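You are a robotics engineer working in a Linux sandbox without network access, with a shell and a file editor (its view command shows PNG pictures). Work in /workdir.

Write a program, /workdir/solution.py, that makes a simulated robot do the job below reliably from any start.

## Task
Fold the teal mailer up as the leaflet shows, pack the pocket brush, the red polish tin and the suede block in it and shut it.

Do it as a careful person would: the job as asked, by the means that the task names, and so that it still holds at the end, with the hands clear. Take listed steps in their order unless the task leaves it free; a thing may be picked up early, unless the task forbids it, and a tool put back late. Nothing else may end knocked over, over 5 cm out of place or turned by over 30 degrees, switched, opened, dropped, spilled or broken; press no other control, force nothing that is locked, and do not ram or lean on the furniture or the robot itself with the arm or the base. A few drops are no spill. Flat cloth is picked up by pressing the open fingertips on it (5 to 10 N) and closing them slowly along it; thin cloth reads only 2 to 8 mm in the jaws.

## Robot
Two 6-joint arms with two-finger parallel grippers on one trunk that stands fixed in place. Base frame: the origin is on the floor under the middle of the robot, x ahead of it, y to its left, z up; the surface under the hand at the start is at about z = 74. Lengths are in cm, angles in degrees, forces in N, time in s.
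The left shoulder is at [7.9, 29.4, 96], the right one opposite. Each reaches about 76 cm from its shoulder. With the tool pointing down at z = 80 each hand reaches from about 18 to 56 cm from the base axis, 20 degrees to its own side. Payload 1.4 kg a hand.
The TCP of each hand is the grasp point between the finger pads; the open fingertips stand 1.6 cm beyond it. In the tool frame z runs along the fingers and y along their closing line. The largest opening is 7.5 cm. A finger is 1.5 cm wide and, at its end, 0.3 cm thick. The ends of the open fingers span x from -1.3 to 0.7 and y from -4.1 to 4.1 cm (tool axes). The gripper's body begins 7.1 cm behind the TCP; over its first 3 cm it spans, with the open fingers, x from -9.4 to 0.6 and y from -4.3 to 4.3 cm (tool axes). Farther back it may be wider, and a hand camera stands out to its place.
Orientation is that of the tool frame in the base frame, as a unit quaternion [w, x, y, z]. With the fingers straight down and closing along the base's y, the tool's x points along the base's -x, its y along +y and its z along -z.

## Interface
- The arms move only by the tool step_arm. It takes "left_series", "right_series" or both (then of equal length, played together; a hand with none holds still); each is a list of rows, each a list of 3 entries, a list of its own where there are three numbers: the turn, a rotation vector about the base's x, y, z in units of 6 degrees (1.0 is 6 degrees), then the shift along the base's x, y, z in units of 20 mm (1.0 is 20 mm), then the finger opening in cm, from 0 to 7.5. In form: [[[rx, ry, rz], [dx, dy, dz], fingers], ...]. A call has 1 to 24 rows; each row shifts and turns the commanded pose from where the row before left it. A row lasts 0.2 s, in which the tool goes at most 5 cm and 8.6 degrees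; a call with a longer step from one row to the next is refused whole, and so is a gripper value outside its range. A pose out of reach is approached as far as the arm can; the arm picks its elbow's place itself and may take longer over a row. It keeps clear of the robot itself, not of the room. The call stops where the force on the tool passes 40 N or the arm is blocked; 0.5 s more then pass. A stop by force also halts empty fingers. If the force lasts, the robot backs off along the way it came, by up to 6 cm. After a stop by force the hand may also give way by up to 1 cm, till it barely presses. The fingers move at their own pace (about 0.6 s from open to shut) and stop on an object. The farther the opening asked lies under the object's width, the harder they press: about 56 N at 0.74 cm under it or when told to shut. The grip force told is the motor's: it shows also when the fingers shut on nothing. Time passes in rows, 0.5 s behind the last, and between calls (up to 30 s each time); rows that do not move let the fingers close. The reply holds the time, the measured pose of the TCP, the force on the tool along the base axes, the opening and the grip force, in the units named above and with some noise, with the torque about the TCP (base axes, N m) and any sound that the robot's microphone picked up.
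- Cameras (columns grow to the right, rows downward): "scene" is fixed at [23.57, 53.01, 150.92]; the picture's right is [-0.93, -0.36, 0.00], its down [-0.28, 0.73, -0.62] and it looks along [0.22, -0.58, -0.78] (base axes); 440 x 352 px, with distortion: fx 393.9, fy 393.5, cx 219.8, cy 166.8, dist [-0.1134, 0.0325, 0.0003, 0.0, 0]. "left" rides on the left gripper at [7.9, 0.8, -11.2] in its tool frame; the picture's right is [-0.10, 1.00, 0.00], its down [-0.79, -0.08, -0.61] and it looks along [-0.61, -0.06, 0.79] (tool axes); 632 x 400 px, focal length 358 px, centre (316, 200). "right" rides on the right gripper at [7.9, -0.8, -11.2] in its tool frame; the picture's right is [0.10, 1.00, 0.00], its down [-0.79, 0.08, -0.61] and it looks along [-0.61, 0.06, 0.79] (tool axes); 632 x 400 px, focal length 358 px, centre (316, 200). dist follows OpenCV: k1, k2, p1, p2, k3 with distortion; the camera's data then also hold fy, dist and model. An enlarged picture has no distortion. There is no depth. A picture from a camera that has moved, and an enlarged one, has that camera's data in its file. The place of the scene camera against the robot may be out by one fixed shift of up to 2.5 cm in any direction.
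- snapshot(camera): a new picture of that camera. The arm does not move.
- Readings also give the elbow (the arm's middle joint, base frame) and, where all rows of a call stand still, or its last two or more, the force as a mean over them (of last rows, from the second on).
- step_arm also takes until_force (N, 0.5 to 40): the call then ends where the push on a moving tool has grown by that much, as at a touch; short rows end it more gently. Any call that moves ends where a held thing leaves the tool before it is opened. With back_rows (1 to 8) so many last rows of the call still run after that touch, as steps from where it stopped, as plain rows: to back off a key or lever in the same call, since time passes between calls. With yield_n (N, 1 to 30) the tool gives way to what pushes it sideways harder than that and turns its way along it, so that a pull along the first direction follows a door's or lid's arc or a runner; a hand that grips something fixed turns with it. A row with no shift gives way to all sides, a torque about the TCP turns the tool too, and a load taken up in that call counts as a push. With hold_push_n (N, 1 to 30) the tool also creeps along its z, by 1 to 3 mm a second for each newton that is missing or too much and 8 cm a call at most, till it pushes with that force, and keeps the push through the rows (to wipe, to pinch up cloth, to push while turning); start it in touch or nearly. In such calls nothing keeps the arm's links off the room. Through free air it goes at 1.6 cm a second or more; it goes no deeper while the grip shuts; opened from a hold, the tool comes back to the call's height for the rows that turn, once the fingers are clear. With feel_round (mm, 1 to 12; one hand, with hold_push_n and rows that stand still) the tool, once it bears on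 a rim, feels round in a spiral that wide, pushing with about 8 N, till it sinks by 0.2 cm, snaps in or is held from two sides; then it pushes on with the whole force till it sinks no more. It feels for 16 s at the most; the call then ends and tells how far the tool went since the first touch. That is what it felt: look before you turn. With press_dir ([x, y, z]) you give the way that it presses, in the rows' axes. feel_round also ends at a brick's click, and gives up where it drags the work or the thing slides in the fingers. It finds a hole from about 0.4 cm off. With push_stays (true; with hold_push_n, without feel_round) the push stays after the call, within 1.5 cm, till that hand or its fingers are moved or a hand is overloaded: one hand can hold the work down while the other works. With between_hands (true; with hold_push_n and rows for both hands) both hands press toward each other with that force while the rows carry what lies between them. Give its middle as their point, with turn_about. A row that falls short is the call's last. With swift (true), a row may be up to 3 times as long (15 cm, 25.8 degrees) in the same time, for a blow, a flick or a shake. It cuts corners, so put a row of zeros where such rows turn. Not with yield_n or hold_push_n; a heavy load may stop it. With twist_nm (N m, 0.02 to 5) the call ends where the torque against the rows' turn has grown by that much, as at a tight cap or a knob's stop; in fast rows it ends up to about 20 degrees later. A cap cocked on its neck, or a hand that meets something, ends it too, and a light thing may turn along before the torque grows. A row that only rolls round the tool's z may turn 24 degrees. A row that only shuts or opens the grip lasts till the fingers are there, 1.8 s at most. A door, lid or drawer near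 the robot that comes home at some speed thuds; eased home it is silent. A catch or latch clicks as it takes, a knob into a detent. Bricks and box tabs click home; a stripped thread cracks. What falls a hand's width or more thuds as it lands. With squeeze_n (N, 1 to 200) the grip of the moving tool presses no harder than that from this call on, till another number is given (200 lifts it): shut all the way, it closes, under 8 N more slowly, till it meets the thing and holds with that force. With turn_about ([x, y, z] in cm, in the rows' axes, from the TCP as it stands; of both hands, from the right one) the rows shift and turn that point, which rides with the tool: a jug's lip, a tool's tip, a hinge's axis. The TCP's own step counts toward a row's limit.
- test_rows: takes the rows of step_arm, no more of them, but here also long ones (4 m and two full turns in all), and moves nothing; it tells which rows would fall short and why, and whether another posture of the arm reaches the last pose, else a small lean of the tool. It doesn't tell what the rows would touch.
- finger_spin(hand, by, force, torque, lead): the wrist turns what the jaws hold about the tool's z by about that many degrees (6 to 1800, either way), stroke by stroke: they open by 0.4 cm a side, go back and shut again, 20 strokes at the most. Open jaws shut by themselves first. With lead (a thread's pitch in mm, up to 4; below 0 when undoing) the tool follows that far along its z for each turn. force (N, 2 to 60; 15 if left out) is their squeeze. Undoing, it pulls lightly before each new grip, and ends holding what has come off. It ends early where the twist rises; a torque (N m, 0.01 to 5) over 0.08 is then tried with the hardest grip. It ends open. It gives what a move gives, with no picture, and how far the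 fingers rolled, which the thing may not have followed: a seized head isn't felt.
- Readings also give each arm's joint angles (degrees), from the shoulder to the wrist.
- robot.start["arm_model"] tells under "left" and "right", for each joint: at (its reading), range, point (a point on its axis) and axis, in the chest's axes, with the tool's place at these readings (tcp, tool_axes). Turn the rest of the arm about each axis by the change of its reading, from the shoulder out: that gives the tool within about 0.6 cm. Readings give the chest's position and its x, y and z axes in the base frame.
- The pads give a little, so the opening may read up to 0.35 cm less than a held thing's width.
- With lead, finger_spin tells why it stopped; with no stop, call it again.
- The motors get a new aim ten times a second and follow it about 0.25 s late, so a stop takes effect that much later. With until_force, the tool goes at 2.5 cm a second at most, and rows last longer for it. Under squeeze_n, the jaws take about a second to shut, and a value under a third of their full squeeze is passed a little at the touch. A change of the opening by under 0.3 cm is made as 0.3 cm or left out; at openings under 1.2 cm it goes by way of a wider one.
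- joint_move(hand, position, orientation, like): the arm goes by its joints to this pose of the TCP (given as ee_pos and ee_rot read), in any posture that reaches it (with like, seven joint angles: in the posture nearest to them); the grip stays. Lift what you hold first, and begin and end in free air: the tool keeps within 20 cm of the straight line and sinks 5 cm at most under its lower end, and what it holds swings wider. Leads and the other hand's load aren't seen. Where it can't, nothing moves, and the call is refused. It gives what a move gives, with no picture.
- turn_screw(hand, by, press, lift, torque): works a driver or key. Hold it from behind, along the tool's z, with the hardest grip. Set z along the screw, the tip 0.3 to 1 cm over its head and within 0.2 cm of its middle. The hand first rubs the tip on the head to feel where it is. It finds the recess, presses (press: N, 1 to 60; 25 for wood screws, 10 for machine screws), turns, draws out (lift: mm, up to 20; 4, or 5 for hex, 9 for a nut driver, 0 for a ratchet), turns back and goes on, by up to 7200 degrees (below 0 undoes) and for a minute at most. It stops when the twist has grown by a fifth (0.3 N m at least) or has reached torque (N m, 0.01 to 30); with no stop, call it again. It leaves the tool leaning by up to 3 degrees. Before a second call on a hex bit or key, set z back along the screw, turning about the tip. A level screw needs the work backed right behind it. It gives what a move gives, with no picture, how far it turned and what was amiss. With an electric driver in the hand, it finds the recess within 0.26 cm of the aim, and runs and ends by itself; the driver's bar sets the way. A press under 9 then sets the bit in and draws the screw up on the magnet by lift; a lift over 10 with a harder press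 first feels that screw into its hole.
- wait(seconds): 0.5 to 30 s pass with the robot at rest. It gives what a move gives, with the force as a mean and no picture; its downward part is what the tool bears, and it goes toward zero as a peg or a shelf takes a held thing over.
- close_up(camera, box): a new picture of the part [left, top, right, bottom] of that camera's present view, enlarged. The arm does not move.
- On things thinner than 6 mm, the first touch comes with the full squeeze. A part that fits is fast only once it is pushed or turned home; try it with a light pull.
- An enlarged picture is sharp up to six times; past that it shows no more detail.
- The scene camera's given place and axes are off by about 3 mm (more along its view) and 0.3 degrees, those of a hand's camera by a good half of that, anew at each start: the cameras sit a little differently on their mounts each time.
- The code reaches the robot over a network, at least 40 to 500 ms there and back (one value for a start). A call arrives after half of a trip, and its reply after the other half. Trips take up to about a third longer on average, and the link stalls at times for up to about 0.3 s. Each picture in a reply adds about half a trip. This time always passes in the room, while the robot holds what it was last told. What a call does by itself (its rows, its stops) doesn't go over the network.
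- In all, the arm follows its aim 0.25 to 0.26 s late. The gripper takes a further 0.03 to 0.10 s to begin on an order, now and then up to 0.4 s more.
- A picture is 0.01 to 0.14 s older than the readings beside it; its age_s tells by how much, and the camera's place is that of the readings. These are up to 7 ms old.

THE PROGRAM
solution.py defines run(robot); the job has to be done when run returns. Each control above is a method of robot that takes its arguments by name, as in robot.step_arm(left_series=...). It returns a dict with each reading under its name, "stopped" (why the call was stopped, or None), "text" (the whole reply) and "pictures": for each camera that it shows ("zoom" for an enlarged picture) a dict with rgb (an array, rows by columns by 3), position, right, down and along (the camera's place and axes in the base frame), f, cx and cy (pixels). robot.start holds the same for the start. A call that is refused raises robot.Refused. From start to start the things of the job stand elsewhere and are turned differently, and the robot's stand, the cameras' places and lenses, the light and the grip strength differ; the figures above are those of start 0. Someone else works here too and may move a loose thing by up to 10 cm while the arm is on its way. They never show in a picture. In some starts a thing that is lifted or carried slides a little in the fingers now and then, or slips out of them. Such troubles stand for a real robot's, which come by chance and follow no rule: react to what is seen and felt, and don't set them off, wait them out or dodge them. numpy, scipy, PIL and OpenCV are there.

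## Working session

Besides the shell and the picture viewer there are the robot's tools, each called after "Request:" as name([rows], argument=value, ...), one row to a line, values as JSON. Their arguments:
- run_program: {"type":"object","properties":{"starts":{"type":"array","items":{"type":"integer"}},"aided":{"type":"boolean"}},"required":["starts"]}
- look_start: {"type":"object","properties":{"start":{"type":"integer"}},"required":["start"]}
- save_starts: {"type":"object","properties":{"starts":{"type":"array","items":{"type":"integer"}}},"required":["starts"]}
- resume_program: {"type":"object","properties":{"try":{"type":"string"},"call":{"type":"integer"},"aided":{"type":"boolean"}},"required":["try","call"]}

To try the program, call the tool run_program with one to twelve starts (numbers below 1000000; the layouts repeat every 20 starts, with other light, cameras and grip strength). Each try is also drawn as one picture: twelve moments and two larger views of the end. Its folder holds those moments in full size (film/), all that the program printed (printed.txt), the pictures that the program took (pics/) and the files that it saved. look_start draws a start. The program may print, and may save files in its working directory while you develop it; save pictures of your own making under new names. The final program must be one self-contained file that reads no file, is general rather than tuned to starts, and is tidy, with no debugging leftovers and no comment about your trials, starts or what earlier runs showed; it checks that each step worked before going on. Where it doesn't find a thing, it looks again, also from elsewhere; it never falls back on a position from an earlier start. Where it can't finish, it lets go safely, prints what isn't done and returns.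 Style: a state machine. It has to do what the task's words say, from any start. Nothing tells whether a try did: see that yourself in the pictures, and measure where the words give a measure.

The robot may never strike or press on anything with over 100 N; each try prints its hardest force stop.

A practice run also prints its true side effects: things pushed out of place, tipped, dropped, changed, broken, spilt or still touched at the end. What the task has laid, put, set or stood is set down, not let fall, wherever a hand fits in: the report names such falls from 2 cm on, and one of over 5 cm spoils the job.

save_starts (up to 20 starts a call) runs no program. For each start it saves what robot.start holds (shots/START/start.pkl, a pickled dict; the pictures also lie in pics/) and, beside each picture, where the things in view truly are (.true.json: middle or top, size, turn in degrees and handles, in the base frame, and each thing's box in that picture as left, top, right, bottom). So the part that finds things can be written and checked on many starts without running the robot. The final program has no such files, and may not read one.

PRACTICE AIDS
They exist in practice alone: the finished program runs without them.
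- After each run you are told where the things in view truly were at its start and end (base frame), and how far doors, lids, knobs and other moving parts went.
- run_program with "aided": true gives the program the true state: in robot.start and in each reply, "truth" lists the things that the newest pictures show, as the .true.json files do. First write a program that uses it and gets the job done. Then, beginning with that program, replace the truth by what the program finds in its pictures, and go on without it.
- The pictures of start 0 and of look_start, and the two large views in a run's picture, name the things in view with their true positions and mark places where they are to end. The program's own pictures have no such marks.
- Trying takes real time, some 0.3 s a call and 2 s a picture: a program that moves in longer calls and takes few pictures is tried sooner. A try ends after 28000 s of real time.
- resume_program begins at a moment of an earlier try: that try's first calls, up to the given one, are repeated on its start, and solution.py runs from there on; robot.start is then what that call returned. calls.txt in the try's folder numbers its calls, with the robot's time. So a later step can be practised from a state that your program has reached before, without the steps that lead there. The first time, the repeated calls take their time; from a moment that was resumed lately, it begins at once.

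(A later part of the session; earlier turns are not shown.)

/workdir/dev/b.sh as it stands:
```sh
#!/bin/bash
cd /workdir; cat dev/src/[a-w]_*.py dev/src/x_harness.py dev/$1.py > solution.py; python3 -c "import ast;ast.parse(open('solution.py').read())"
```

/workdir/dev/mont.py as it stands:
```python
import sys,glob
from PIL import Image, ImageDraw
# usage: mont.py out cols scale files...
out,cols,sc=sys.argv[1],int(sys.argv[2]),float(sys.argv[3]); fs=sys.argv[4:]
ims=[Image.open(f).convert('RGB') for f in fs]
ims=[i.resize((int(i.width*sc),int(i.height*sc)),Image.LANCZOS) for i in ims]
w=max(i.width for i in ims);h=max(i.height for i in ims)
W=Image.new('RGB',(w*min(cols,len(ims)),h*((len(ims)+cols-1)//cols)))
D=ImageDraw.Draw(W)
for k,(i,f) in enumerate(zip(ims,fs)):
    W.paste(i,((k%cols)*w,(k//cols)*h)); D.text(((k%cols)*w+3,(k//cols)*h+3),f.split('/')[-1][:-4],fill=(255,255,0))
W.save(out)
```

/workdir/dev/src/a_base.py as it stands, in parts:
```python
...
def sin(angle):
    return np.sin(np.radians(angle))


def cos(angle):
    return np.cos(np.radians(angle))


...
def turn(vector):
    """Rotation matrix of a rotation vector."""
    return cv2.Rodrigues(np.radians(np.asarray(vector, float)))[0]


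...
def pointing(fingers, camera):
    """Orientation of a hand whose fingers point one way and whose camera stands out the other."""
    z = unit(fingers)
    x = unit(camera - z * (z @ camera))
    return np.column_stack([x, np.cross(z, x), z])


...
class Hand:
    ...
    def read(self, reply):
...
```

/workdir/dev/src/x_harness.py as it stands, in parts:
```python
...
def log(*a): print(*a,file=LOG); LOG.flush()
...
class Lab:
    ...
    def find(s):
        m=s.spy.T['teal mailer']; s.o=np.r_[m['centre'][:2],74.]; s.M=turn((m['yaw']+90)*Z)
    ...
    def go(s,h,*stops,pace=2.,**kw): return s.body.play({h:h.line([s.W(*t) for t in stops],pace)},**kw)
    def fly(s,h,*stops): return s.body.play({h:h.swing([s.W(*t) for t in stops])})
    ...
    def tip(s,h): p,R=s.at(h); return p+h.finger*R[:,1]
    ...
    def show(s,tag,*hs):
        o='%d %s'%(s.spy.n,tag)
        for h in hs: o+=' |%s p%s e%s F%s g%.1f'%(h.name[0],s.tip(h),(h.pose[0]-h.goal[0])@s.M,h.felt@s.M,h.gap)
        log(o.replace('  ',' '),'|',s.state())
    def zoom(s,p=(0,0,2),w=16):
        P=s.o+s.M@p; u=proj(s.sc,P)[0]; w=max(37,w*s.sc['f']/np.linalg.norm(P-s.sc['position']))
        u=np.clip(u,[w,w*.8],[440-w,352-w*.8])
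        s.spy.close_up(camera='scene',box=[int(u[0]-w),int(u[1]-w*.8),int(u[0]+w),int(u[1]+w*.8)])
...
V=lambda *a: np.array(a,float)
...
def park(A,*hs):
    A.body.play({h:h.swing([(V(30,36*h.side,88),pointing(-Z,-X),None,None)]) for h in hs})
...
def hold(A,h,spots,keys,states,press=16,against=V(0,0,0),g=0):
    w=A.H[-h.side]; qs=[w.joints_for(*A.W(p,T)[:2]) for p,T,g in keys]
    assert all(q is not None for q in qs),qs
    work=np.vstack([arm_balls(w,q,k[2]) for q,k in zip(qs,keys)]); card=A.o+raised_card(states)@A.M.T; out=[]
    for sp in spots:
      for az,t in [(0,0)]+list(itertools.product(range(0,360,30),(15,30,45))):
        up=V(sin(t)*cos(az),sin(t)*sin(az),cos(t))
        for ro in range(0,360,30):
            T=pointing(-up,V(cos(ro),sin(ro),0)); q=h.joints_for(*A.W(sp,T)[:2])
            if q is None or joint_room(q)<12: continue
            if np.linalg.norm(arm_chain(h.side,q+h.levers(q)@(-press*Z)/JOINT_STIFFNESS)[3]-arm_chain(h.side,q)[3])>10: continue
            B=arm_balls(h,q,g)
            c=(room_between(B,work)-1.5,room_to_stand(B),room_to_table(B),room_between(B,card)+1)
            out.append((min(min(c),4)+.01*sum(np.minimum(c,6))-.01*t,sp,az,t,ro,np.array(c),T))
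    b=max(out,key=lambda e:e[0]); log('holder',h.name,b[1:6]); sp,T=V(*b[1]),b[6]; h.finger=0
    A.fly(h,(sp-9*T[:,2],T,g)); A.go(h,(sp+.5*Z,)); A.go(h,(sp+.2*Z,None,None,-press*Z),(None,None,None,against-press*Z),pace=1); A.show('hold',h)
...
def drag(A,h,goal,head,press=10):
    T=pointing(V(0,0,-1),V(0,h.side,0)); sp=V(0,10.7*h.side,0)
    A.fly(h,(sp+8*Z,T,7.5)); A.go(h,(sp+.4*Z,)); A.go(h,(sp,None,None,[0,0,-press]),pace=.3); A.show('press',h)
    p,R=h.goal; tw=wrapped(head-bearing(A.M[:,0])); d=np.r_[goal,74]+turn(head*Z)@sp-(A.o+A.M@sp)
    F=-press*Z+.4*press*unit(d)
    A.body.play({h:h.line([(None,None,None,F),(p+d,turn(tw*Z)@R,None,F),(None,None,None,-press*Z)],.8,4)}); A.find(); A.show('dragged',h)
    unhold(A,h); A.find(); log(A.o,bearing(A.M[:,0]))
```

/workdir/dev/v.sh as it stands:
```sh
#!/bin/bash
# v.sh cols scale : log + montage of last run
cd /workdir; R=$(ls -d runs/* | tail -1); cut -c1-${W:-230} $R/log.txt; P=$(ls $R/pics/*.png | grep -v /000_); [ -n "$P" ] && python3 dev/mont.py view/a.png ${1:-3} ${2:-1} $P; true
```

```bash
cd /workdir && dev/v.sh 2 1
```

```text
4 press |l p[-0.4 10.6 0.1] e[-0.4 -0.1 0.1] F[ 0.3 -0. -11.3] g7.5 | M [0.  0.  0.1] y-22 t0 
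5 dragged |l p[-0.3 10.7 0.2] e[-0.1 0.1 0.2] F[ 0.5  0. -10.7] g7.5 | M [0.  0.  0.1] y-22 t0 
[38.2  0.  74. ] -22.0
holder right ((1.5, -1, 0), 330, 30, 180, array([ 3.1, 16.2,  2.7,  2.7]))
10 hold |r p[ 1.5 -1.1 0. ] e[-0. -0.1 -0.2] F[ -3.9  1.8 -17.5] g0.0 | M [0.  0.  0.1] y-22 t0 
CLEAR hands,platform,table [0.7 5.4 2.9]
CLEAR hands,platform,table [-0.2  5.4  2.9]
CLEAR hands,platform,table [-0.6  5.6  2.9]
14 push |l p[-10.1  4.  0. ] e[0. 0. 0.1] F[ 9.  0.5 -4.6] g2.0 | M [0.  0.  0.1] y-23 t0 
CLEAR hands,platform,table [-0.6  5.9  2.9]
15 8 |l p[-10.1  4.1  0.7] e[-0.1 0.1 0.1] F[ 6.2 -0.1 2.1] g2.0 | M [0.  0.  0.1] y-23 t0 FW=8
CLEAR hands,platform,table [-0.2  6.   2.9]
16 20 |l p[-5.9 2.9 3. ] e[ 3.9 -1.1 1.4] F[0.2 0.3 1.9] g2.0 | M [0.  0.  0.1] y-23 t0 
CLEAR hands,platform,table [0.4 6.2 2.9]
17 35 |l p[-5.4 3.  3.8] e[ 3.7 -1.  1. ] F[-1.3 0.1 3.4] g2.0 | M [0.  0.  0.1] y-23 t0 
CLEAR hands,platform,table [0.9 6.1 2.9]
18 free |l p[-10.6  4.  2.8] e[ 0. -0.  0.1] F[ 0.5 -0.  0. ] g2.0 | M [0.  0.  0.1] y-23 t0 
20 in |l p[-10.4  6.3  0.2] e[-0.7 0.1 -0.1] F[ 4.5 -0.9 -5.6] g2.0 | M [0.  0.  0.1] y-23 t0 
21 30 |l p[-7.8 6.  2.2] e[ 1.2 -0.2 0.6] F[-1.5 0.9 5.2] g2.0 | M [0.  0.  0.1] y-23 t0 
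22 45 |l p[-7.  5.9 3.3] e[ 1.3 -0.2 0.6] F[-1.2 0.7 4.2] g2.0 | M [0.  0.  0.1] y-23 t0 
23 60 |l p[-6.2 6.2 3.7] e[1. 0. 0.2] F[-0.4 0.1 0.9] g2.0 | M [0.  0.  0.1] y-23 t0 
24 75 |l p[-6.5 6.5 3.5] e[-0.3 0. -0.2] F[-1.7 0.4 4.2] g2.0 | M [0.  0.  0.1] y-23 t0 
25 90 |l p[-5.3 6.5 3.7] e[-0.1 0. -0.2] F[-1.2 0.2 2.8] g2.0 | M [0.  0.  0.1] y-23 t0 
26 110 |l p[-3.9 6.5 3.7] e[-0.1 0. -0.2] F[-0.9 0.1 2. ] g2.0 | M [0.  0.  0.1] y-23 t0 
27 130 |l p[-2.7 6.5 3.1] e[-0.2 0. -0.1] F[-0.7 0.  1.7] g2.0 | M [0.  0.  0.1] y-23 t0 
28 150 |l p[-1.6 6.6 2.2] e[-0.  0.1 -0.1] F[ 0.9 -0.5 -1.4] g2.0 | M [0.  0.  0.1] y-23 t0 
29 165 |l p[-1.2 6.7 1.1] e[-0.1 0.2 -0.2] F[ 1.1 -0.6 -1.6] g2.0 | M [0.  0.  0.1] y-23 t0 
30 175 |l p[-1.  6.6 0.5] e[-0.  0.1 -0.2] F[ 0.8 -0.5 -1.2] g2.0 | M [0.  0.  0.1] y-23 t0 
31 press |l p[-1.1 6.7 0.4] e[-0.1 0.2 -0.3] F[ 0.8 -0.5 -7.1] g2.0 | M [0.  0.  0.1] y-23 t0 
33 ('back', 150) |l p[-1.7 6.5 2.2] e[-0.1 0. -0. ] F[ 0.3 -0.2 -0.9] g2.0 | M [0.  0.  0.1] y-23 t0 
34 ('back', 130) |l p[-2.5 6.6 3.3] e[0.1 0.1 0. ] F[ 0.2 -0. -1.1] g2.0 | M [0.  0.  0.1] y-23 t0 
35 ('back', 110) |l p[-3.7 6.4 3.9] e[ 0.1 -0.1 0.1] F[ 0.5 0.1 -1. ] g2.0 | M [0.  0.  0.1] y-23 t0 
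36 ('back', 90) |l p[-5.2 6.6 3.9] e[-0.1 0.1 -0. ] F[ 0.8 -0. -1.4] g2.0 | M [0.  0.  0.1] y-23 t0 
37 ('back', 70) |l p[-6.5 6.5 3.7] e[-0.  0.  0.1] F[ 1.2 -0.1 -2.3] g2.0 | M [0.  0.  0.1] y-23 t0 
```

```bash
cd /workdir && grep -l "=11[0-9]" runs/*/log.txt; grep -h -B7 -A3 "=11[0-9]" runs/*/log.txt | grep -v NOTE | cut -c1-200 | head -40
```

```text
runs/009_start9/log.txt
2 |r p[ -2.1 -17.6  1.2] e[ 0.1 -1.8 -1.5] F[ 1.3 -8.2 -3. ] g2.1 | M [0.1 0.3 0.1] y-23 t0 
2.6 |r p[ -2.2 -17.5  1.6] e[ 0. -2. -1.8] F[-0.9 -7.1 -0.1] g2.1 | M [0.1 0.3 0.1] y-23 t0 RIW=2 RWT=2
3.2 |r p[ -2.2 -17.4  2.2] e[ 0. -2.1 -1.8] F[ 3.4 -9.7 -2.2] g2.1 | M [0.1 0.3 0.1] y-23 t0 RIW=6 RWT=5
3.8 |r p[ -2.2 -17.2  2.9] e[ 0. -2.2 -1.7] F[ 1. -9.1 0. ] g2.1 | M [0.1 0.3 0.1] y-23 t0 RIW=10 RWT=8
4.5 |r p[ -2.2 -16.8  3.7] e[ 0. -2.1 -1.6] F[ 1.3 -10.7 -0.7] g2.1 | M [0.1 0.3 0.1] y-23 t0 RIW=16 RWT=12
5.5 |r p[ -2.2 -15.4  5.5] e[ 0. -1. -0.8] F[ 0.7 -3.6 0.3] g2.0 | M [0.1 0.3 0.1] y-23 t0 RIW=43 RWT=11
-12 |r p[ -2.3 -11.4  6.5] e[-0.1 -0.1 0.3] F[-2.9 -3.3 2.8] g2.0 | M [0.1 0.3 0.1] y-23 t0 RIW=93 RWT=10
-10 |r p[-2.4 -9.6 5.9] e[-0.2 -0.3 0.2] F[-4.5 -3.3 3.1] g2.0 | M [0.1 0.3 0.1] y-23 t0 RIW=114 RWT=9
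-8 |r p[-2.5 -7.6 5.3] e[-0.3 -0.3 0.1] F[-1.8 -2.2 2.2] g2.0 | M [0.1 0.3 0.1] y-23 t0 RIW=61 ROW=1
-7 |r p[-2.4 -6.6 5.3] e[-0.2 -0.3 0.1] F[-2.7 -1.4 1.4] g2.0 | M [0.1 0.3 0.1] y-23 t0 RIW=61 ROW=1
-9 |r p[-1.9 -8.2 4.9] e[ 0.3 0. -0.3] F[ 0.5 1.7 -2.3] g2.0 | M [0.1 0.3 0.1] y-23 t0 RIW=61 ROW=1
```

```bash
cd /workdir && cat > dev/x7.py <<'E'
def scoop(A,h,hinge,out,length,cam,M,push=7,tilt=8,top=35,g=2):
    T=pointing(-out*sin(tilt)-Z*cos(tilt),cam)
    sg=np.sign(T[:,1]@(-out)); off=T[:,1]*sg*(g/2+.25); h.finger=-sg*(g/2+.25)
    rad=lambda t: out*cos(t)+Z*sin(t)
    e=hinge+out*length
    A.fly(h,(e+.6*out+6*Z+off,T,g))
    A.go(h,(e+.6*out+.3*Z+off,),pace=1.5)
    A.go(h,(e+.6*out-.1*Z+off,T,g,-3*Z),pace=.2); z=A.tip(h)[2]; o=hinge+z*Z+off
    A.go(h,(o+out*(length+.1),T,g,-2*out-3*Z),(None,None,None,-(push+2.5)*out-3*Z),pace=.2); A.show('push',h)
    f=lambda t: M/length*min(t/12,1); F=lambda t: f(t)*rad(t+90)-(push+1.*f(t))*rad(t)
    for ts in ((2,4,6),(9,12),(16,20),(25,30,top)):
        A.go(h,*[(o+rad(t)*(length+.1),None,None,F(t)) for t in ts],pace=.15); A.show(ts[-1],h)
    A.go(h,(o+rad(top/2)*(length+.1),None,None,-3*out),(o+rad(top/3)*(length+1.2),None,None,V(0,0,0)),pace=.8); A.show('free',h)
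def overfold(A,h,hinge,out,length,cam,M,tilt=30,g=2,t0=13,top=175,lean=0):
    T=turn(lean*np.cross(Z,cam))@pointing(-out*sin(tilt)-Z*cos(tilt),cam)
    sg=np.sign(T[:,1]@(-out)); off=T[:,1]*sg*(g/2+.25); h.finger=-sg*(g/2+.25)
    rad=lambda t: out*cos(t)+Z*sin(t)
    o=hinge+off; d=T[:,2]*1.
    A.go(h,(o+out*(length+1.2)+1.0*Z,T,g),(o+out*(length+.6)+.35*Z,),pace=.8)
    A.go(h,(o+rad(t0)*(length+.1)+d,None,None,-3*out),pace=.3); A.show('in',h)
    for t,nr in ((22,5),(35,6),(50,3),(65,1)):
        A.go(h,(o+rad(t)*(length)+d,None,None,-nr*rad(t)+M/length*rad(t+90)*min(1,(t-t0)/22)),pace=.4); A.show(t,h)
    r=length-1.
    for t in (75,90,110,130,150,165,top):
        A.go(h,*[(o+rad(u)*r+.3*rad(u-90),None,None,M/r*rad(u+90)) for u in (t-8,t)],pace=.5); A.show(t,h)
    A.go(h,(None,None,None,-15*Z)); A.show('press',h); A.zoom()
    for t in (150,130,110,90,70):
        A.go(h,(o+rad(t)*r+.3*rad(t-90),None,None,M/r*rad(t+90)*max(0,t-100)/75),pace=.7); A.show(('back',t),h)
    A.zoom()
def run(robot):
    A=Lab(robot,9); L,R=A.L,A.R
    park(A,R); drag(A,L,[38,0],-22); park(A,L)
    T=turn(-20*X)@pointing(V(sin(15),0,-cos(15)),V(0,1,0)); T0=pointing(V(sin(8),0,-cos(8)),V(0,1,0))
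    hold(A,R,[(1,-1,0)],[(V(a,6.5,z),T,2) for a,z in ((-10,0),(-6,4),(-1,0))]+[(V(-9,4,2),T0,2)],[{'front':a} for a in range(20,180,20)],press=22,against=-7*X)
    scoop(A,L,V(-4.85,4,0),V(-1,0,0),5.16,V(0,1,0),36)
    overfold(A,L,V(-4.85,6.5,0),V(-1,0,0),5.16,V(0,1,0),32,tilt=15,lean=20)
E
sed -i 's/h.levers(q)@(-press\*Z)\/JOINT_STIFFNESS)\[3\]-arm_chain(h.side,q)\[3\])>10/h.levers(q)@(against-press*Z)\/JOINT_STIFFNESS)[3]-arm_chain(h.side,q)[3])>12/' dev/src/x_harness.py; dev/b.sh x7
```

```text
(no output)
```

Request:
run_program(starts=[9], aided=true)

```text
start 9: the program ran to its end; ended at 79 s after 40 calls; force stops 0; side effects: care box is still touched; picture: runs/029_start9/film.png
truly, at the start (base frame, cm): teal mailer middle [41.1, -4.5, 74.1], turned -112.0 degrees; pocket brush middle [53.4, 19.4, 75.0], turned -10.0 degrees; teal mailer inside top [41.5, -4.6, 74.2], turned -112.0 degrees; red polish tin middle [65.1, -39.6, 74.9], turned 12.0 degrees; suede block middle [43.8, -28.6, 74.9], turned 52.0 degrees; teal mailer front wall middle [34.3, -1.7, 74.1], turned to 0.0 degrees (shut 90.0, open 0.0); teal mailer right inner wall middle [34.9, -19.5, 74.1], turned to -0.0 degrees (shut 90.0, open 0.0); teal mailer left front ear middle [38.2, 7.5, 74.1], turned to -0.0 degrees (shut 90.0, open 0.0); teal mailer right wall top middle [36.0, -17.0, 74.1], turned to -0.0 degrees (shut 90.0, open 0.0); teal mailer right outer wall middle [37.0, -14.4, 74.1], turned to -0.0 degrees (shut 90.0, open 0.0); teal mailer right front ear middle [30.6, -10.9, 74.1], turned to -0.0 degrees (shut 90.0, open 0.0); teal mailer right back ear middle [44.1, -16.4, 74.1], turned to 0.0 degrees (shut 90.0, open 0.0); teal mailer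 left outer wall middle [45.2, 5.4, 74.1], turned to -0.0 degrees (shut 90.0, open 0.0); teal mailer left wall top middle [46.3, 8.0, 74.1], turned to -0.0 degrees (shut 90.0, open 0.0); teal mailer right lid wing middle [51.4, -18.6, 74.1], turned to 0.0 degrees (shut 90.0, open 0.0); teal mailer left inner wall middle [47.3, 10.6, 74.1], turned to -0.0 degrees (shut 90.0, open 0.0)
truly, at the end (base frame, cm): teal mailer middle [38.2, 0.0, 74.1], turned -113.0 degrees; pocket brush middle [53.4, 19.4, 75.0], turned -10.0 degrees; teal mailer inside top [38.5, -0.2, 74.2], turned -113.0 degrees; red polish tin middle [65.1, -39.6, 74.9], turned 12.0 degrees; suede block middle [43.8, -28.6, 74.9], turned 52.0 degrees; teal mailer back wall middle [45.1, -2.9, 74.1], turned to 0.0 degrees (shut 90.0, open 0.0); teal mailer left front ear middle [35.3, 12.0, 74.2], turned to 0.0 degrees (shut 90.0, open 0.0); teal mailer left outer wall middle [42.3, 9.8, 74.1], turned to 0.0 degrees (shut 90.0, open 0.0); teal mailer front wall middle [31.4, 2.9, 74.2], turned to 2.6 degrees (shut 90.0, open 0.0); teal mailer right outer wall middle [34.0, -9.9, 74.1], turned to 0.1 degrees (shut 90.0, open 0.0); teal mailer right back ear middle [41.0, -12.0, 74.1], turned to 0.0 degrees (shut 90.0, open 0.0); teal mailer left wall top middle [43.4, 12.5, 74.1], turned to 0.1 degrees (shut 90.0, open 0.0); teal mailer right wall top middle [32.9, -12.5, 74.1], turned to 0.0 degrees (shut 90.0, open 0.0); teal mailer left inner wall middle [44.5, 15.0, 74.1], turned to -0.0 degrees (shut 90.0, open 0.0); teal mailer right front ear middle [27.6, -6.3, 74.2], turned to 0.0 degrees (shut 90.0, open 0.0); teal mailer left back ear middle [48.7, 6.3, 74.1], turned to 0.1 degrees (shut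 90.0, open 0.0)
truly, parts that move: teal mailer front wall turns from 90 (shut) to 0 (open) degrees: 0 at the start, 0 to 9.6 on the way, 2.6 at the end; teal mailer right inner wall turns from 90 (shut) to 0 (open) degrees: -0 at the start, -0 to -0 on the way, 0 at the end; teal mailer left front ear turns from 90 (shut) to 0 (open) degrees: -0 at the start, -0 to -0 on the way, 0 at the end; teal mailer right wall top turns from 90 (shut) to 0 (open) degrees: -0 at the start, -0 to -0 on the way, 0 at the end; teal mailer right outer wall turns from 90 (shut) to 0 (open) degrees: -0 at the start, -0 to 0.1 on the way, 0.1 at the end; teal mailer right front ear turns from 90 (shut) to 0 (open) degrees: -0 at the start, -0 to -0 on the way, 0 at the end; teal mailer right back ear turns from 90 (shut) to 0 (open) degrees: 0 at the start, 0 to 0 on the way, 0 at the end; teal mailer left outer wall turns from 90 (shut) to 0 (open) degrees: -0 at the start, -0 to -0 on the way, 0 at the end
```

```bash
cd /workdir && dev/v.sh 2 1
```

```text
4 press |l p[-0.4 10.6 0.1] e[-0.4 -0.1 0.1] F[ 0.3 -0. -11.3] g7.5 | M [0.  0.  0.1] y-22 t0 
5 dragged |l p[-0.3 10.7 0.2] e[-0.1 0.1 0.2] F[ 0.5  0. -10.7] g7.5 | M [0.  0.  0.1] y-22 t0 
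[38.2  0.  74. ] -22.0
holder right ((1, -1, 0), 330, 45, 240, array([ 3.8, 16.7,  3.2,  2.3]))
10 hold |r p[ 0.8 -1.1 -0.3] e[-0.2 -0.1 -0.5] F[ -7.5  0.6 -22. ] g0.0 | M [0.  0.  0.1] y-22 t0 
14 push |l p[-10.1  4.  -0. ] e[ 0. -0. -0.] F[10.2 0.7 -4.7] g2.0 | M [0.  0.  0.1] y-23 t0 
15 6 |l p[-9.9 3.9 0.9] e[ 0.2 -0.1 0.4] F[11.7 0.3 1.9] g2.1 | M [0.  0.  0.1] y-23 t0 FW=10
16 12 |l p[1.5 1.4 7.7] e[11.4 -2.6 7.2] F[ 2.7 0.8 -1.2] g2.0 | M [0.1 0.  0.1] y-23 t0 FW=2
17 20 |l p[1.8 1.5 7.9] e[11.4 -2.4 6.6] F[0.2 0.5 0.2] g2.0 | M [0.  0.  0.1] y-23 t0 FW=2
18 35 |l p[1.3 2.1 7.6] e[10.3 -1.9 5.1] F[-1.2 -0.1 1.3] g2.0 | M [0.  0.  0.1] y-23 t0 FW=2
19 free |l p[-10.6  4.1  1.2] e[ 0.5 0.1 -0. ] F[-0.7 -0.6 1.7] g2.0 | M [0.  0.  0.1] y-23 t0 FW=2
21 in |l p[-10.2  6.1  0.3] e[-0.5 -0.1 -0. ] F[ 4.8 -0.3 -4.3] g2.0 | M [0.  0.  0.1] y-23 t0 FW=2
22 22 |l p[-5.7 5.8 3. ] e[ 3.6 -0.4 2.2] F[0.6 0.8 2.5] g2.0 | M [0.  0.  0.1] y-23 t0 FW=3
23 35 |l p[-1.6 5.3 6.2] e[ 7.1 -0.8 4.5] F[-1.1 0.8 3.1] g2.0 | M [0.  0.  0.1] y-23 t0 FW=3
24 50 |l p[-2.1 5.7 6.3] e[ 5.7 -0.4 3.6] F[-2.7 0.8 5.1] g2.0 | M [0.  0.  0.1] y-23 t0 FW=3
25 65 |l p[-1.6 5.9 6.4] e[ 5.1 -0.3 2.8] F[-1.4 0.2 1.9] g2.0 | M [0.  0.  0.1] y-23 t0 FW=3
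26 75 |l p[0.2 6. 7.5] e[ 6.3 -0.5 3.8] F[-0.  0.1 -0. ] g2.0 | M [0.  0.  0.1] y-23 t0 FW=3
27 90 |l p[0.7 6.3 7. ] e[ 5.7 -0.2 3.1] F[-1.7 0.5 2.2] g2.0 | M [0.  0.  0.1] y-23 t0 FW=3
28 110 |l p[1. 6.7 5.9] e[4.7 0.2 2.1] F[-0.6 -0.  0.7] g2.0 | M [0.  0.  0.1] y-23 t0 FW=3
29 130 |l p[0.6 6.9 3.8] e[2.9 0.4 0.5] F[-0.3 -0.  0.3] g2.0 | M [0.  0.  0.1] y-23 t0 FW=3
30 150 |l p[-0.3 7.1 1.6] e[ 1.1 0.5 -0.7] F[-0.2 -0.2 -0.2] g2.0 | M [0.  0.  0.1] y-23 t0 FW=3
31 165 |l p[-1.  7.2 0.3] e[-0.1 0.7 -1. ] F[ 0.3 -0.5 -3. ] g2.0 | M [0.  0.  0.1] y-23 t0 FW=3
32 175 |l p[-1.  7.2 0.3] e[-0.3 0.7 -0.4] F[ 1.7 -1.3 -9. ] g2.0 | M [0.  0.  0.1] y-23 t0 FW=3
33 press |l p[-1.2 7.2 0.2] e[-0.5 0.7 -0.5] F[ 0.8 -1.2 -15.7] g1.9 | M [0.  0.  0.1] y-23 t0 FW=3
35 ('back', 150) |l p[-1.1 6.8 1.7] e[ 0.3 0.3 -0.6] F[-1.4 0.1 3. ] g2.0 | M [0.  0.  0.1] y-23 t0 FW=3
36 ('back', 130) |l p[-1.2 6.8 3.4] e[1.2 0.3 0.1] F[-0.7 0.  1.1] g2.0 | M [0.  0.  0.1] y-23 t0 FW=3
37 ('back', 110) |l p[-2.9 6.6 4.2] e[0.8 0.1 0.2] F[-0.3 -0.1 0.5] g2.0 | M [0.  0.  0.1] y-23 t0 FW=3
38 ('back', 90) |l p[-4.9 6.7 4.2] e[0.2 0.2 0.1] F[ 0.3 -0.4 -1. ] g2.0 | M [0.  0.  0.1] y-23 t0 FW=3
39 ('back', 70) |l p[-6.6 6.6 3.9] e[-0.  0.1 0.1] F[ 0.7 -0.3 -1.3] g2.0 | M [0.  0.  0.1] y-23 t0 FW=3
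```

```bash
cd /workdir && python3 - <<'E'
s=open('dev/x7.py').read()
a=s.index('    A.go(h,(e+.6*out-.1*Z+off,T,g,-3*Z)'); b=s.index('def overfold')
s=s[:a]+'''    f=lambda t: M/length*min(t/12,1); F=lambda t: f(t)*rad(t+90)-push*rad(t)
    for top in (6,14,40):
        A.go(h,(e+.5*out-.1*Z+off,T,g,-3*Z),pace=.2); z=A.tip(h)[2]; o=hinge+z*Z+off
        A.go(h,(o+out*(length+.1),T,g,-2*out-3*Z),(None,None,None,-(push+2.5)*out-3*Z),pace=.2); A.show('push',h)
        A.go(h,*[(o+rad(t)*(length+.1),None,None,F(t)) for t in np.linspace(0,top,2+top//6)[1:]],pace=.25); A.show(top,h)
        A.go(h,(o+rad(top/2)*(length+.1),None,None,-3*out),(o+rad(top/3)*(length+.9)+.2*Z,None,None,V(0,0,0)),pace=.8); A.show('free',h)
'''+s[b:]
s=s.replace("push=7,","push=6,").replace("V(0,1,0),36)","V(0,1,0),24)").replace("V(0,1,0),32,","V(0,1,0),20,").replace("press=22,against=-7*X","press=18,against=-3*X")
open('dev/x7.py','w').write(s)
E
dev/b.sh x7
```

```text
(no output)
```

Request:
run_program(starts=[9], aided=true)

```text
start 9: the program ran to its end; ended at 88 s after 45 calls; force stops 0; side effects: care box is still touched; picture: runs/030_start9/film.png
truly, at the start (base frame, cm): teal mailer middle [41.1, -4.5, 74.1], turned -112.0 degrees; pocket brush middle [53.4, 19.4, 75.0], turned -10.0 degrees; teal mailer inside top [41.5, -4.6, 74.2], turned -112.0 degrees; red polish tin middle [65.1, -39.6, 74.9], turned 12.0 degrees; suede block middle [43.8, -28.6, 74.9], turned 52.0 degrees; teal mailer front wall middle [34.3, -1.7, 74.1], turned to 0.0 degrees (shut 90.0, open 0.0); teal mailer right inner wall middle [34.9, -19.5, 74.1], turned to -0.0 degrees (shut 90.0, open 0.0); teal mailer left front ear middle [38.2, 7.5, 74.1], turned to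 -0.0 degrees (shut 90.0, open 0.0); teal mailer right wall top middle [36.0, -17.0, 74.1], turned to -0.0 degrees (shut 90.0, open 0.0); teal mailer right outer wall middle [37.0, -14.4, 74.1], turned to -0.0 degrees (shut 90.0, open 0.0); teal mailer right front ear middle [30.6, -10.9, 74.1], turned to -0.0 degrees (shut 90.0, open 0.0); teal mailer right back ear middle [44.1, -16.4, 74.1], turned to 0.0 degrees (shut 90.0, open 0.0); teal mailer left outer wall middle [45.2, 5.4, 74.1], turned to -0.0 degrees (shut 90.0, open 0.0); teal mailer left wall top middle [46.3, 8.0, 74.1], turned to -0.0 degrees (shut 90.0, open 0.0); teal mailer right lid wing middle [51.4, -18.6, 74.1], turned to 0.0 degrees (shut 90.0, open 0.0); teal mailer left inner wall middle [47.3, 10.6, 74.1], turned to -0.0 degrees (shut 90.0, open 0.0)
truly, at the end (base frame, cm): teal mailer middle [38.2, 0.2, 74.1], turned -113.0 degrees; pocket brush middle [53.4, 19.4, 75.0], turned -10.0 degrees; teal mailer inside top [38.6, 0.0, 74.2], turned -113.0 degrees; red polish tin middle [65.1, -39.6, 74.9], turned 12.0 degrees; suede block middle [43.8, -28.6, 74.9], turned 52.0 degrees; teal mailer left front ear middle [36.3, 11.7, 76.1], turned to 0.0 degrees (shut 90.0, open 0.0); teal mailer back wall middle [45.1, -2.8, 74.1], turned to 0.0 degrees (shut 90.0, open 0.0); teal mailer front wall middle [32.4, 2.6, 76.2], turned to 54.2 degrees (shut 90.0, open 0.0); teal mailer left outer wall middle [42.4, 10.0, 74.1], turned to -0.0 degrees (shut 90.0, open 0.0); teal mailer right outer wall middle [34.0, -9.7, 74.1], turned to 0.0 degrees (shut 90.0, open 0.0); teal mailer right back ear middle [41.0, -11.8, 74.1], turned to 0.0 degrees (shut 90.0, open 0.0); teal mailer left wall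 top middle [43.5, 12.6, 74.1], turned to 0.1 degrees (shut 90.0, open 0.0); teal mailer right front ear middle [28.6, -6.5, 76.1], turned to -0.0 degrees (shut 90.0, open 0.0); teal mailer left inner wall middle [44.6, 15.2, 74.1], turned to -0.0 degrees (shut 90.0, open 0.0); teal mailer right wall top middle [32.9, -12.3, 74.1], turned to -0.0 degrees (shut 90.0, open 0.0); teal mailer left back ear middle [48.8, 6.4, 74.1], turned to 0.0 degrees (shut 90.0, open 0.0)
truly, parts that move: teal mailer front wall turns from 90 (shut) to 0 (open) degrees: 0 at the start, 0 to 101.7 on the way, 54.2 at the end; teal mailer right inner wall turns from 90 (shut) to 0 (open) degrees: -0 at the start, -0 to -0 on the way, -0 at the end; teal mailer left front ear turns from 90 (shut) to 0 (open) degrees: -0 at the start, -0 to -0 on the way, 0 at the end; teal mailer right wall top turns from 90 (shut) to 0 (open) degrees: -0 at the start, -0 to -0 on the way, -0 at the end; teal mailer right outer wall turns from 90 (shut) to 0 (open) degrees: -0 at the start, -0 to -0 on the way, 0 at the end; teal mailer right front ear turns from 90 (shut) to 0 (open) degrees: -0 at the start, -0 to -0 on the way, -0 at the end; teal mailer right back ear turns from 90 (shut) to 0 (open) degrees: 0 at the start, 0 to 0 on the way, 0 at the end; teal mailer left outer wall turns from 90 (shut) to 0 (open) degrees: -0 at the start, -0 to -0 on the way, -0 at the end
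```

```bash
cd /workdir && dev/v.sh 2 1
```

```text
4 press |l p[-0.4 10.5 0.1] e[-0.4 -0.2 0.1] F[ 0.3  0.1 -11.6] g7.5 | M [0.  0.  0.1] y-22 t0 
5 dragged |l p[-0.5 10.6 0.2] e[-0.1 0.1 0.2] F[ 0.6  0. -11.4] g7.5 | M [0.  0.  0.1] y-23 t0 
[38.3  0.1 74. ] -23.0
holder right ((1, -1, 0), 330, 45, 240, array([ 3.8, 16.8,  3.2,  2.3]))
10 hold |r p[ 1.1 -1. -0.2] e[ 0.1 0. -0.4] F[ -3.8  1.1 -18.6] g0.0 | M [-0.1 -0.   0.1] y-23 t0 
14 push |l p[-10.3  4.  -0. ] e[-0.2 0.  0. ] F[ 9.2 0.6 -4.4] g2.0 | M [-0.1  0.1  0.1] y-23 t0 
15 6 |l p[-10.3  4.1  0.7] e[-0.2 0.1 0.1] F[7.2 0.1 2. ] g2.0 | M [-0.1  0.1  0.1] y-23 t0 FW=7
16 free |l p[-11.1  3.8  0.5] e[-0.2 -0.1 0.2] F[ 1.3 0.4 -1.3] g2.0 | M [-0.1  0.1  0.1] y-23 t0 FW=1
18 push |l p[-10.3  3.7 -0. ] e[-0.2 -0.3 0. ] F[ 9.7 1.1 -6. ] g2.0 | M [-0.1  0.1  0.1] y-23 t0 
19 14 |l p[-10.  3.7  1.5] e[-0.1 -0.3 0.2] F[8.1 0.7 1.9] g2.0 | M [-0.1  0.1  0.1] y-23 t0 FW=17
20 free |l p[-11.2  4.1  0.4] e[-0.4 0.1 -0.2] F[ 0.4 -0.2 1.8] g2.0 | M [-0.1  0.1  0.1] y-23 t0 FW=3
22 push |l p[-10.3  3.8 -0. ] e[-0.2 -0.2 0. ] F[ 9.2 0.8 -4.9] g2.0 | M [-0.1  0.1  0.1] y-23 t0 FW=1
23 40 |l p[-5.9 3.5 4.5] e[ 2.9 -0.5 1.3] F[ 3.2 -0.3 1.3] g2.0 | M [-0.1  0.1  0.1] y-23 t0 FW=81
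24 free |l p[-10.3  4.2  1.6] e[0.4 0.2 0.1] F[-1. -0.9 2.2] g2.0 | M [-0.1  0.1  0.1] y-23 t0 FW=31
26 in |l p[-10.3  6.1  0.3] e[-0.6 -0.  0. ] F[ 5.2 -0.3 -5.2] g2.0 | M [-0.1  0.1  0.1] y-23 t0 FW=7
27 22 |l p[-9.9 6.1 1.1] e[-0.5 -0.1 -0. ] F[6.1 0.7 1. ] g2.0 | M [-0.1  0.1  0.1] y-23 t0 FW=18
28 35 |l p[-6.7 5.9 3.2] e[ 2.1 -0.3 1.2] F[ 6.2 0.1 -1.5] g2.0 | M [-0.1  0.1  0.1] y-23 t0 FW=68
29 50 |l p[-5.8 6.  3.9] e[ 2.1 -0.2 0.9] F[0.9 0.9 4.8] g2.0 | M [-0.1  0.1  0.1] y-23 t0 FW=82
30 65 |l p[-5.5 6.  4.1] e[ 1.2 -0.2 0.4] F[2. 0.3 1.6] g2.0 | M [-0.1  0.1  0.1] y-23 t0 FW=86
31 75 |l p[-4.4 6.2 4.6] e[ 1.8 -0.3 0.8] F[2.2 0.7 1.1] g2.0 | M [-0.1  0.1  0.1] y-23 t0 FW=102
32 90 |l p[-1.8 6.3 5.7] e[ 3.3 -0.2 1.7] F[ 1.9 0. -2.4] g2.0 | M [-0.1  0.1  0.1] y-23 t0 FW=54
33 110 |l p[-0.9 6.3 4.9] e[ 2.8 -0.2 1. ] F[ 0.4 0.4 -0.3] g2.0 | M [-0.1  0.1  0.1] y-23 t0 FW=54
34 130 |l p[-0.8 6.5 3.5] e[1.6 0. 0.2] F[-0.9 0.6 1.9] g2.0 | M [-0.1  0.1  0.1] y-23 t0 FW=54
35 150 |l p[-0.9 6.7 1.7] e[ 0.5 0.2 -0.6] F[-0.7 0.3 1.6] g2.0 | M [-0.1  0.1  0.1] y-23 t0 FW=54
36 165 |l p[-1.3 6.8 0.5] e[-0.4 0.3 -0.9] F[-0.3 -0.1 0.4] g2.0 | M [-0.1  0.1  0.1] y-23 t0 FW=54
37 175 |l p[-1.3 6.8 0.4] e[-0.6 0.3 -0.3] F[ 1.9 -0.9 -6.2] g2.0 | M [-0.1  0.1  0.1] y-23 t0 FW=54
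38 press |l p[-1.5 6.9 0.3] e[-0.7 0.4 -0.4] F[ 1.2 -0.9 -16. ] g2.0 | M [-0.1  0.1  0.1] y-23 t0 FW=54
40 ('back', 150) |l p[-1.7 6.6 1.8] e[-0.3 0.1 -0.5] F[-0.8 0.3 2.6] g2.0 | M [-0.1  0.1  0.1] y-23 t0 FW=54
41 ('back', 130) |l p[-1.9 6.7 3.5] e[0.5 0.2 0.1] F[-0.3 0.1 0.6] g2.0 | M [-0.1  0.1  0.1] y-23 t0 FW=54
42 ('back', 110) |l p[-3.4 6.5 4.1] e[0.3 0. 0.1] F[0.1 0.1 0.3] g2.0 | M [-0.1  0.1  0.1] y-23 t0 FW=54
43 ('back', 90) |l p[-5.2 6.6 4.3] e[-0.  0.1 0.1] F[ 0.2 -0. -0.3] g2.0 | M [-0.1  0.1  0.1] y-23 t0 FW=54
44 ('back', 70) |l p[-6.6 6.6 4. ] e[-0.1 0.1 0.2] F[ 0.3 0. -0.5] g2.0 | M [-0.1  0.1  0.1] y-23 t0 FW=54
```

```bash
cd /workdir && cat > dev/skills.py <<'E'
def scoop(A,h,hinge,out,length,cam,M,push=6,tilt=8,top=40,g=2,lean=0):
    T=turn(lean*np.cross(Z,cam))@pointing(-out*sin(tilt)-Z*cos(tilt),cam)
    sg=np.sign(T[:,1]@(-out)); off=T[:,1]*sg*(g/2+.25); h.finger=-sg*(g/2+.25)
    rad=lambda t: out*cos(t)+Z*sin(t)
    e=hinge+out*length
    A.fly(h,(e+.6*out+6*Z+off,T,g))
    A.go(h,(e+.6*out+.3*Z+off,),pace=1.5)
    F=lambda t: M/length*min(t/12,1)*rad(t+90)-np.interp(t,[12,30],[push,3.5])*rad(t)
    A.go(h,(e+.5*out-.1*Z+off,T,g,-3*Z),pace=.2); z=A.tip(h)[2]; o=hinge+z*Z+off
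    A.go(h,(o+out*(length+.1),T,g,-2*out-3*Z),(None,None,None,-(push+2.5)*out-3*Z),pace=.2); A.show('push',h)
    A.go(h,*[(o+rad(t)*(length+.1),None,None,F(t)) for t in (2,5,9,14,20,26,33,40) if t<=top],pace=1); A.show(top,h)
    A.go(h,(o+rad(top*.6)*(length+1.3)+.8*Z,None,None,V(0,0,0)),pace=.8); A.show('free',h)
def sweep(A,h,hinge,out,up,r,T,M,angles,rad_ff=0,thick=.4):
    rad=lambda t: out*cos(t)+up*sin(t); h.finger=0
    for t0,t1 in zip(angles,angles[1:]):
        ts=np.linspace(t0,t1,1+int(np.ceil(abs(t1-t0)/10)))[1:]
        A.go(h,*[(hinge+rad(t)*r+thick*rad(t-90),T,None,M/r*rad(t+90)-np.interp(t,[30,70],[rad_ff,0])*rad(t)) for t in ts],pace=1); A.show(t1,h)
E
cat > dev/x7.py <<'E'
def run(robot):
    A=Lab(robot,9); L,R=A.L,A.R
    park(A,R); drag(A,L,[38,0],-22); park(A,L)
    T=turn(-20*X)@pointing(V(sin(22),0,-cos(22)),V(0,1,0)); T0=pointing(V(sin(8),0,-cos(8)),V(0,1,0))
    hold(A,R,[(1,-1,0)],[(V(a,6.5,z),T,2) for a,z in ((-10,0),(-6,4),(-1,0))]+[(V(-9,4,2),T0,2)],[{'front':a} for a in range(20,180,20)],press=16,against=-3*X)
    scoop(A,L,V(-4.85,4,0),-X,5.16,Y,12)
    A.go(L,(V(-11.5,6.3,2),T,0),(V(-11,6.3,.4),),(V(-8.8,6.3,.4),None,None,2*X),pace=.7); A.show('in',L)
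    sweep(A,L,V(-4.85,6.3,.08),-X,Z,3.8,T,9,[10,40,70,100,130,150,165,178],2)
    A.go(L,(None,None,None,-10*Z)); A.show('press',L); A.zoom()
    sweep(A,L,V(-4.85,6.3,.08),-X,Z,3.8,T,0,[178,150,120,90,60]); A.zoom()
E
cat > dev/b.sh <<'E'
#!/bin/bash
cd /workdir; cat dev/src/[a-w]_*.py dev/src/x_harness.py dev/skills.py dev/$1.py > solution.py; python3 -c "import ast;ast.parse(open('solution.py').read())"
E
dev/b.sh x7
```

```text
(no output)
```

Request:
run_program(starts=[9], aided=true)

```text
start 9: the program ran to its end; ended at 62 s after 31 calls; force stops 0; side effects: care box is still touched; picture: runs/031_start9/film.png
truly, at the start (base frame, cm): teal mailer middle [41.1, -4.5, 74.1], turned -112.0 degrees; pocket brush middle [53.4, 19.4, 75.0], turned -10.0 degrees; teal mailer inside top [41.5, -4.6, 74.2], turned -112.0 degrees; red polish tin middle [65.1, -39.6, 74.9], turned 12.0 degrees; suede block middle [43.8, -28.6, 74.9], turned 52.0 degrees; teal mailer front wall middle [34.3, -1.7, 74.1], turned to 0.0 degrees (shut 90.0, open 0.0); teal mailer right inner wall middle [34.9, -19.5, 74.1], turned to -0.0 degrees (shut 90.0, open 0.0); teal mailer left front ear middle [38.2, 7.5, 74.1], turned to -0.0 degrees (shut 90.0, open 0.0); teal mailer right wall top middle [36.0, -17.0, 74.1], turned to -0.0 degrees (shut 90.0, open 0.0); teal mailer right outer wall middle [37.0, -14.4, 74.1], turned to -0.0 degrees (shut 90.0, open 0.0); teal mailer right front ear middle [30.6, -10.9, 74.1], turned to -0.0 degrees (shut 90.0, open 0.0); teal mailer right back ear middle [44.1, -16.4, 74.1], turned to 0.0 degrees (shut 90.0, open 0.0); teal mailer left outer wall middle [45.2, 5.4, 74.1], turned to -0.0 degrees (shut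 90.0, open 0.0); teal mailer left wall top middle [46.3, 8.0, 74.1], turned to -0.0 degrees (shut 90.0, open 0.0); teal mailer right lid wing middle [51.4, -18.6, 74.1], turned to 0.0 degrees (shut 90.0, open 0.0); teal mailer left inner wall middle [47.3, 10.6, 74.1], turned to -0.0 degrees (shut 90.0, open 0.0)
truly, at the end (base frame, cm): teal mailer middle [38.2, 0.0, 74.1], turned -113.0 degrees; pocket brush middle [53.4, 19.4, 75.0], turned -10.0 degrees; teal mailer inside top [38.6, -0.2, 74.2], turned -113.0 degrees; red polish tin middle [65.1, -39.6, 74.9], turned 12.0 degrees; suede block middle [43.8, -28.6, 74.9], turned 52.0 degrees; teal mailer left front ear middle [35.3, 11.9, 74.1], turned to 0.0 degrees (shut 90.0, open 0.0); teal mailer back wall middle [45.1, -2.9, 74.1], turned to 0.0 degrees (shut 90.0, open 0.0); teal mailer front wall middle [31.4, 2.8, 74.1], turned to 0.0 degrees (shut 90.0, open 0.0); teal mailer right outer wall middle [34.1, -9.9, 74.1], turned to 0.0 degrees (shut 90.0, open 0.0); teal mailer left outer wall middle [42.3, 9.9, 74.1], turned to -0.0 degrees (shut 90.0, open 0.0); teal mailer right back ear middle [41.1, -12.0, 74.1], turned to 0.0 degrees (shut 90.0, open 0.0); teal mailer left wall top middle [43.4, 12.5, 74.1], turned to 0.1 degrees (shut 90.0, open 0.0); teal mailer right wall top middle [33.0, -12.5, 74.1], turned to -0.0 degrees (shut 90.0, open 0.0); teal mailer right front ear middle [27.7, -6.4, 74.1], turned to 0.0 degrees (shut 90.0, open 0.0); teal mailer left back ear middle [48.7, 6.4, 74.1], turned to 0.0 degrees (shut 90.0, open 0.0); teal mailer left inner wall middle [44.5, 15.0, 74.1], turned to -0.0 degrees (shut 90.0, open 0.0)
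truly, parts that move: teal mailer front wall turns from 90 (shut) to 0 (open) degrees: 0 at the start, 0 to 0 on the way, 0 at the end; teal mailer right inner wall turns from 90 (shut) to 0 (open) degrees: -0 at the start, -0 to -0 on the way, -0 at the end; teal mailer left front ear turns from 90 (shut) to 0 (open) degrees: -0 at the start, -0 to -0 on the way, 0 at the end; teal mailer right wall top turns from 90 (shut) to 0 (open) degrees: -0 at the start, -0 to -0 on the way, -0 at the end; teal mailer right outer wall turns from 90 (shut) to 0 (open) degrees: -0 at the start, -0 to -0 on the way, 0 at the end; teal mailer right front ear turns from 90 (shut) to 0 (open) degrees: -0 at the start, -0 to -0 on the way, 0 at the end; teal mailer right back ear turns from 90 (shut) to 0 (open) degrees: 0 at the start, 0 to 0 on the way, 0 at the end; teal mailer left outer wall turns from 90 (shut) to 0 (open) degrees: -0 at the start, -0 to -0 on the way, -0 at the end
```

```bash
cd /workdir && dev/v.sh 2 1
```

```text
4 press |l p[-0.4 10.6 0.1] e[-0.4 -0.1 0.1] F[ 0.3 -0. -11.3] g7.5 | M [0.  0.  0.1] y-22 t0 
5 dragged |l p[-0.3 10.7 0.2] e[-0.1 0.1 0.2] F[ 0.5  0. -10.7] g7.5 | M [0.  0.  0.1] y-22 t0 
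[38.2  0.  74. ] -22.0
holder right ((1, -1, 0), 330, 30, 210, array([ 3. , 15.1,  3.8,  2.2]))
10 hold |r p[ 0.9 -1.1 -0. ] e[-0.1 -0.1 -0.2] F[ -4.1  1.2 -17.6] g0.0 | M [0.  0.  0.1] y-22 t0 
14 push |l p[-10.1  4.  0. ] e[ 0. -0. 0.] F[ 9.4 0.7 -5.7] g2.0 | M [0.  0.  0.1] y-23 t0 
15 40 |l p[-6.  3.4 4.3] e[ 2.9 -0.6 1. ] F[-0.4 -0.2 2.7] g2.0 | M [0.  0.  0.1] y-23 t0 
16 free |l p[-10.3  3.9  3.7] e[ 0.4 -0.1 0.3] F[-0.2 -0.2 -0. ] g2.0 | M [0.  0.  0.1] y-23 t0 
17 in |l p[-12.1  6.1 -0.1] e[-2.1 -0. -0.1] F[ 10.4 -2.1 -15.7] g0.0 | M [0.  0.  0.1] y-23 t0 
18 40 |l p[-5.6 5.8 3.8] e[ 2.4 -0.5 1.6] F[-1.6 0.8 3.5] g0.0 | M [0.  0.  0.1] y-23 t0 
19 70 |l p[-4.3 6.  4.7] e[ 2.2 -0.3 1.2] F[-0.1 0.1 -0.4] g0.0 | M [0.  0.  0.1] y-23 t0 
20 100 |l p[-3.2 6.2 4.5] e[ 1.4 -0.1 0.6] F[-1.  0.3 1. ] g0.0 | M [0.  0.  0.1] y-23 t0 
21 130 |l p[-2.  6.4 3.3] e[0.7 0.1 0. ] F[ 0.1 -0.2 -0.3] g0.0 | M [0.  0.  0.1] y-23 t0 
22 150 |l p[-1.8 6.4 1.8] e[-0.1 0.1 -0.6] F[-0.3 0.1 0.7] g0.0 | M [0.  0.  0.1] y-23 t0 
23 165 |l p[-2.  6.5 0.6] e[-0.7 0.2 -0.9] F[ 0.1 -0.  0.1] g0.0 | M [0.  0.  0.1] y-23 t0 
24 178 |l p[-2.  6.5 0.4] e[-0.9 0.2 -0.2] F[ 3.1 -0.9 -6.3] g0.0 | M [0.  0.  0.1] y-23 t0 
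25 press |l p[-2.1 6.6 0.3] e[-1.  0.3 -0.3] F[ 4.4 -1.3 -16.2] g0.0 | M [0.  0.  0.1] y-23 t0 
27 150 |l p[-1.7 6.3 2.4] e[0.1 0. 0.1] F[-0.1 0.  0.1] g0.0 | M [0.  0.  0.1] y-23 t0 
28 120 |l p[-3.3 6.4 3.6] e[-0.  0.1 0. ] F[-1.1 0.5 1.9] g0.0 | M [0.  0.  0.1] y-23 t0 
29 90 |l p[-5.2 6.3 3.8] e[ 0.1 0. -0.1] F[-0.4 0.4 1.4] g0.0 | M [0.  0.  0.1] y-23 t0 
30 60 |l p[-7.  6.4 3.1] e[ 0.1 0.1 -0. ] F[-0.8 0.5 2.2] g0.0 | M [0.  0.  0.1] y-23 t0 
```

```bash
cd /workdir && cat > dev/x8.py <<'E'
def trial(A,h,hinge,out,length,cam,tilt,push,step,lean,down=3,g=2):
    T=turn(lean*np.cross(Z,cam))@pointing(-out*sin(tilt)-Z*cos(tilt),cam)
    sg=np.sign(T[:,1]@(-out)); off=T[:,1]*sg*(g/2+.25)+.6*abs(sin(lean))*Z; h.finger=-sg*(g/2+.25)
    e=hinge+out*length
    A.go(h,(e+.6*out+1.2*Z+off,T,g,0*Z),pace=1.5)
    A.go(h,(e+.6*out+.3*Z+off,),(e+.5*out-.1*Z+off,T,g,-down*Z),pace=.3); z=A.tip(h)[2]-.6*abs(sin(lean)); o=e+z*Z+off
    A.go(h,(o+.1*out,T,g,-2*out-down*Z),(None,None,None,-(push+.8*down)*out-down*Z),pace=.2); p=A.tip(h); f0=A.spy.T['teal mailer front wall']['now']
    A.go(h,(None,None,None,-push*out-Z),(o+.1*out+.9*Z,None,None,-push*out+.5*Z),pace=step); q=A.tip(h); f1=A.spy.T['teal mailer front wall']['now']
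    A.go(h,(o+1.3*out+1.2*Z,None,None,0*Z),(o-.8*out+1.5*Z,),(o-.8*out+.1*Z,None,None,-5*Z),(o-.8*out+1.2*Z,None,None,0*Z),pace=1)
    return '%4.1f/%4.1f(%.2f,%.2f)'%(f0,f1,(p-e)@out,z)
def run(robot):
    A=Lab(robot,9); L,R=A.L,A.R
    park(A,R); drag(A,L,[38,0],-22); park(A,L)
    T0=pointing(V(sin(8),0,-cos(8)),V(0,1,0))
    hold(A,R,[(2,-2,0)],[(V(-9,4,2),T0,2),(V(-5,4,2),T0,2)],[{'front':30}],press=16,against=-3*X)
    A.fly(L,(V(-11,4,6),T0,2))
    for lean in (0,15):
      for tilt in (2,5,8,11,14):
        o=[]
        for push,step in ((3,.12),(6,.12),(3,.35),(6,.35),(9,.12)):
            A.find(); o.append(trial(A,L,V(-4.85,4,0),-X,5.16,Y,tilt,push,step,lean))
        log(lean,tilt,*o)
E
dev/b.sh x8
```

```text
(no output)
```

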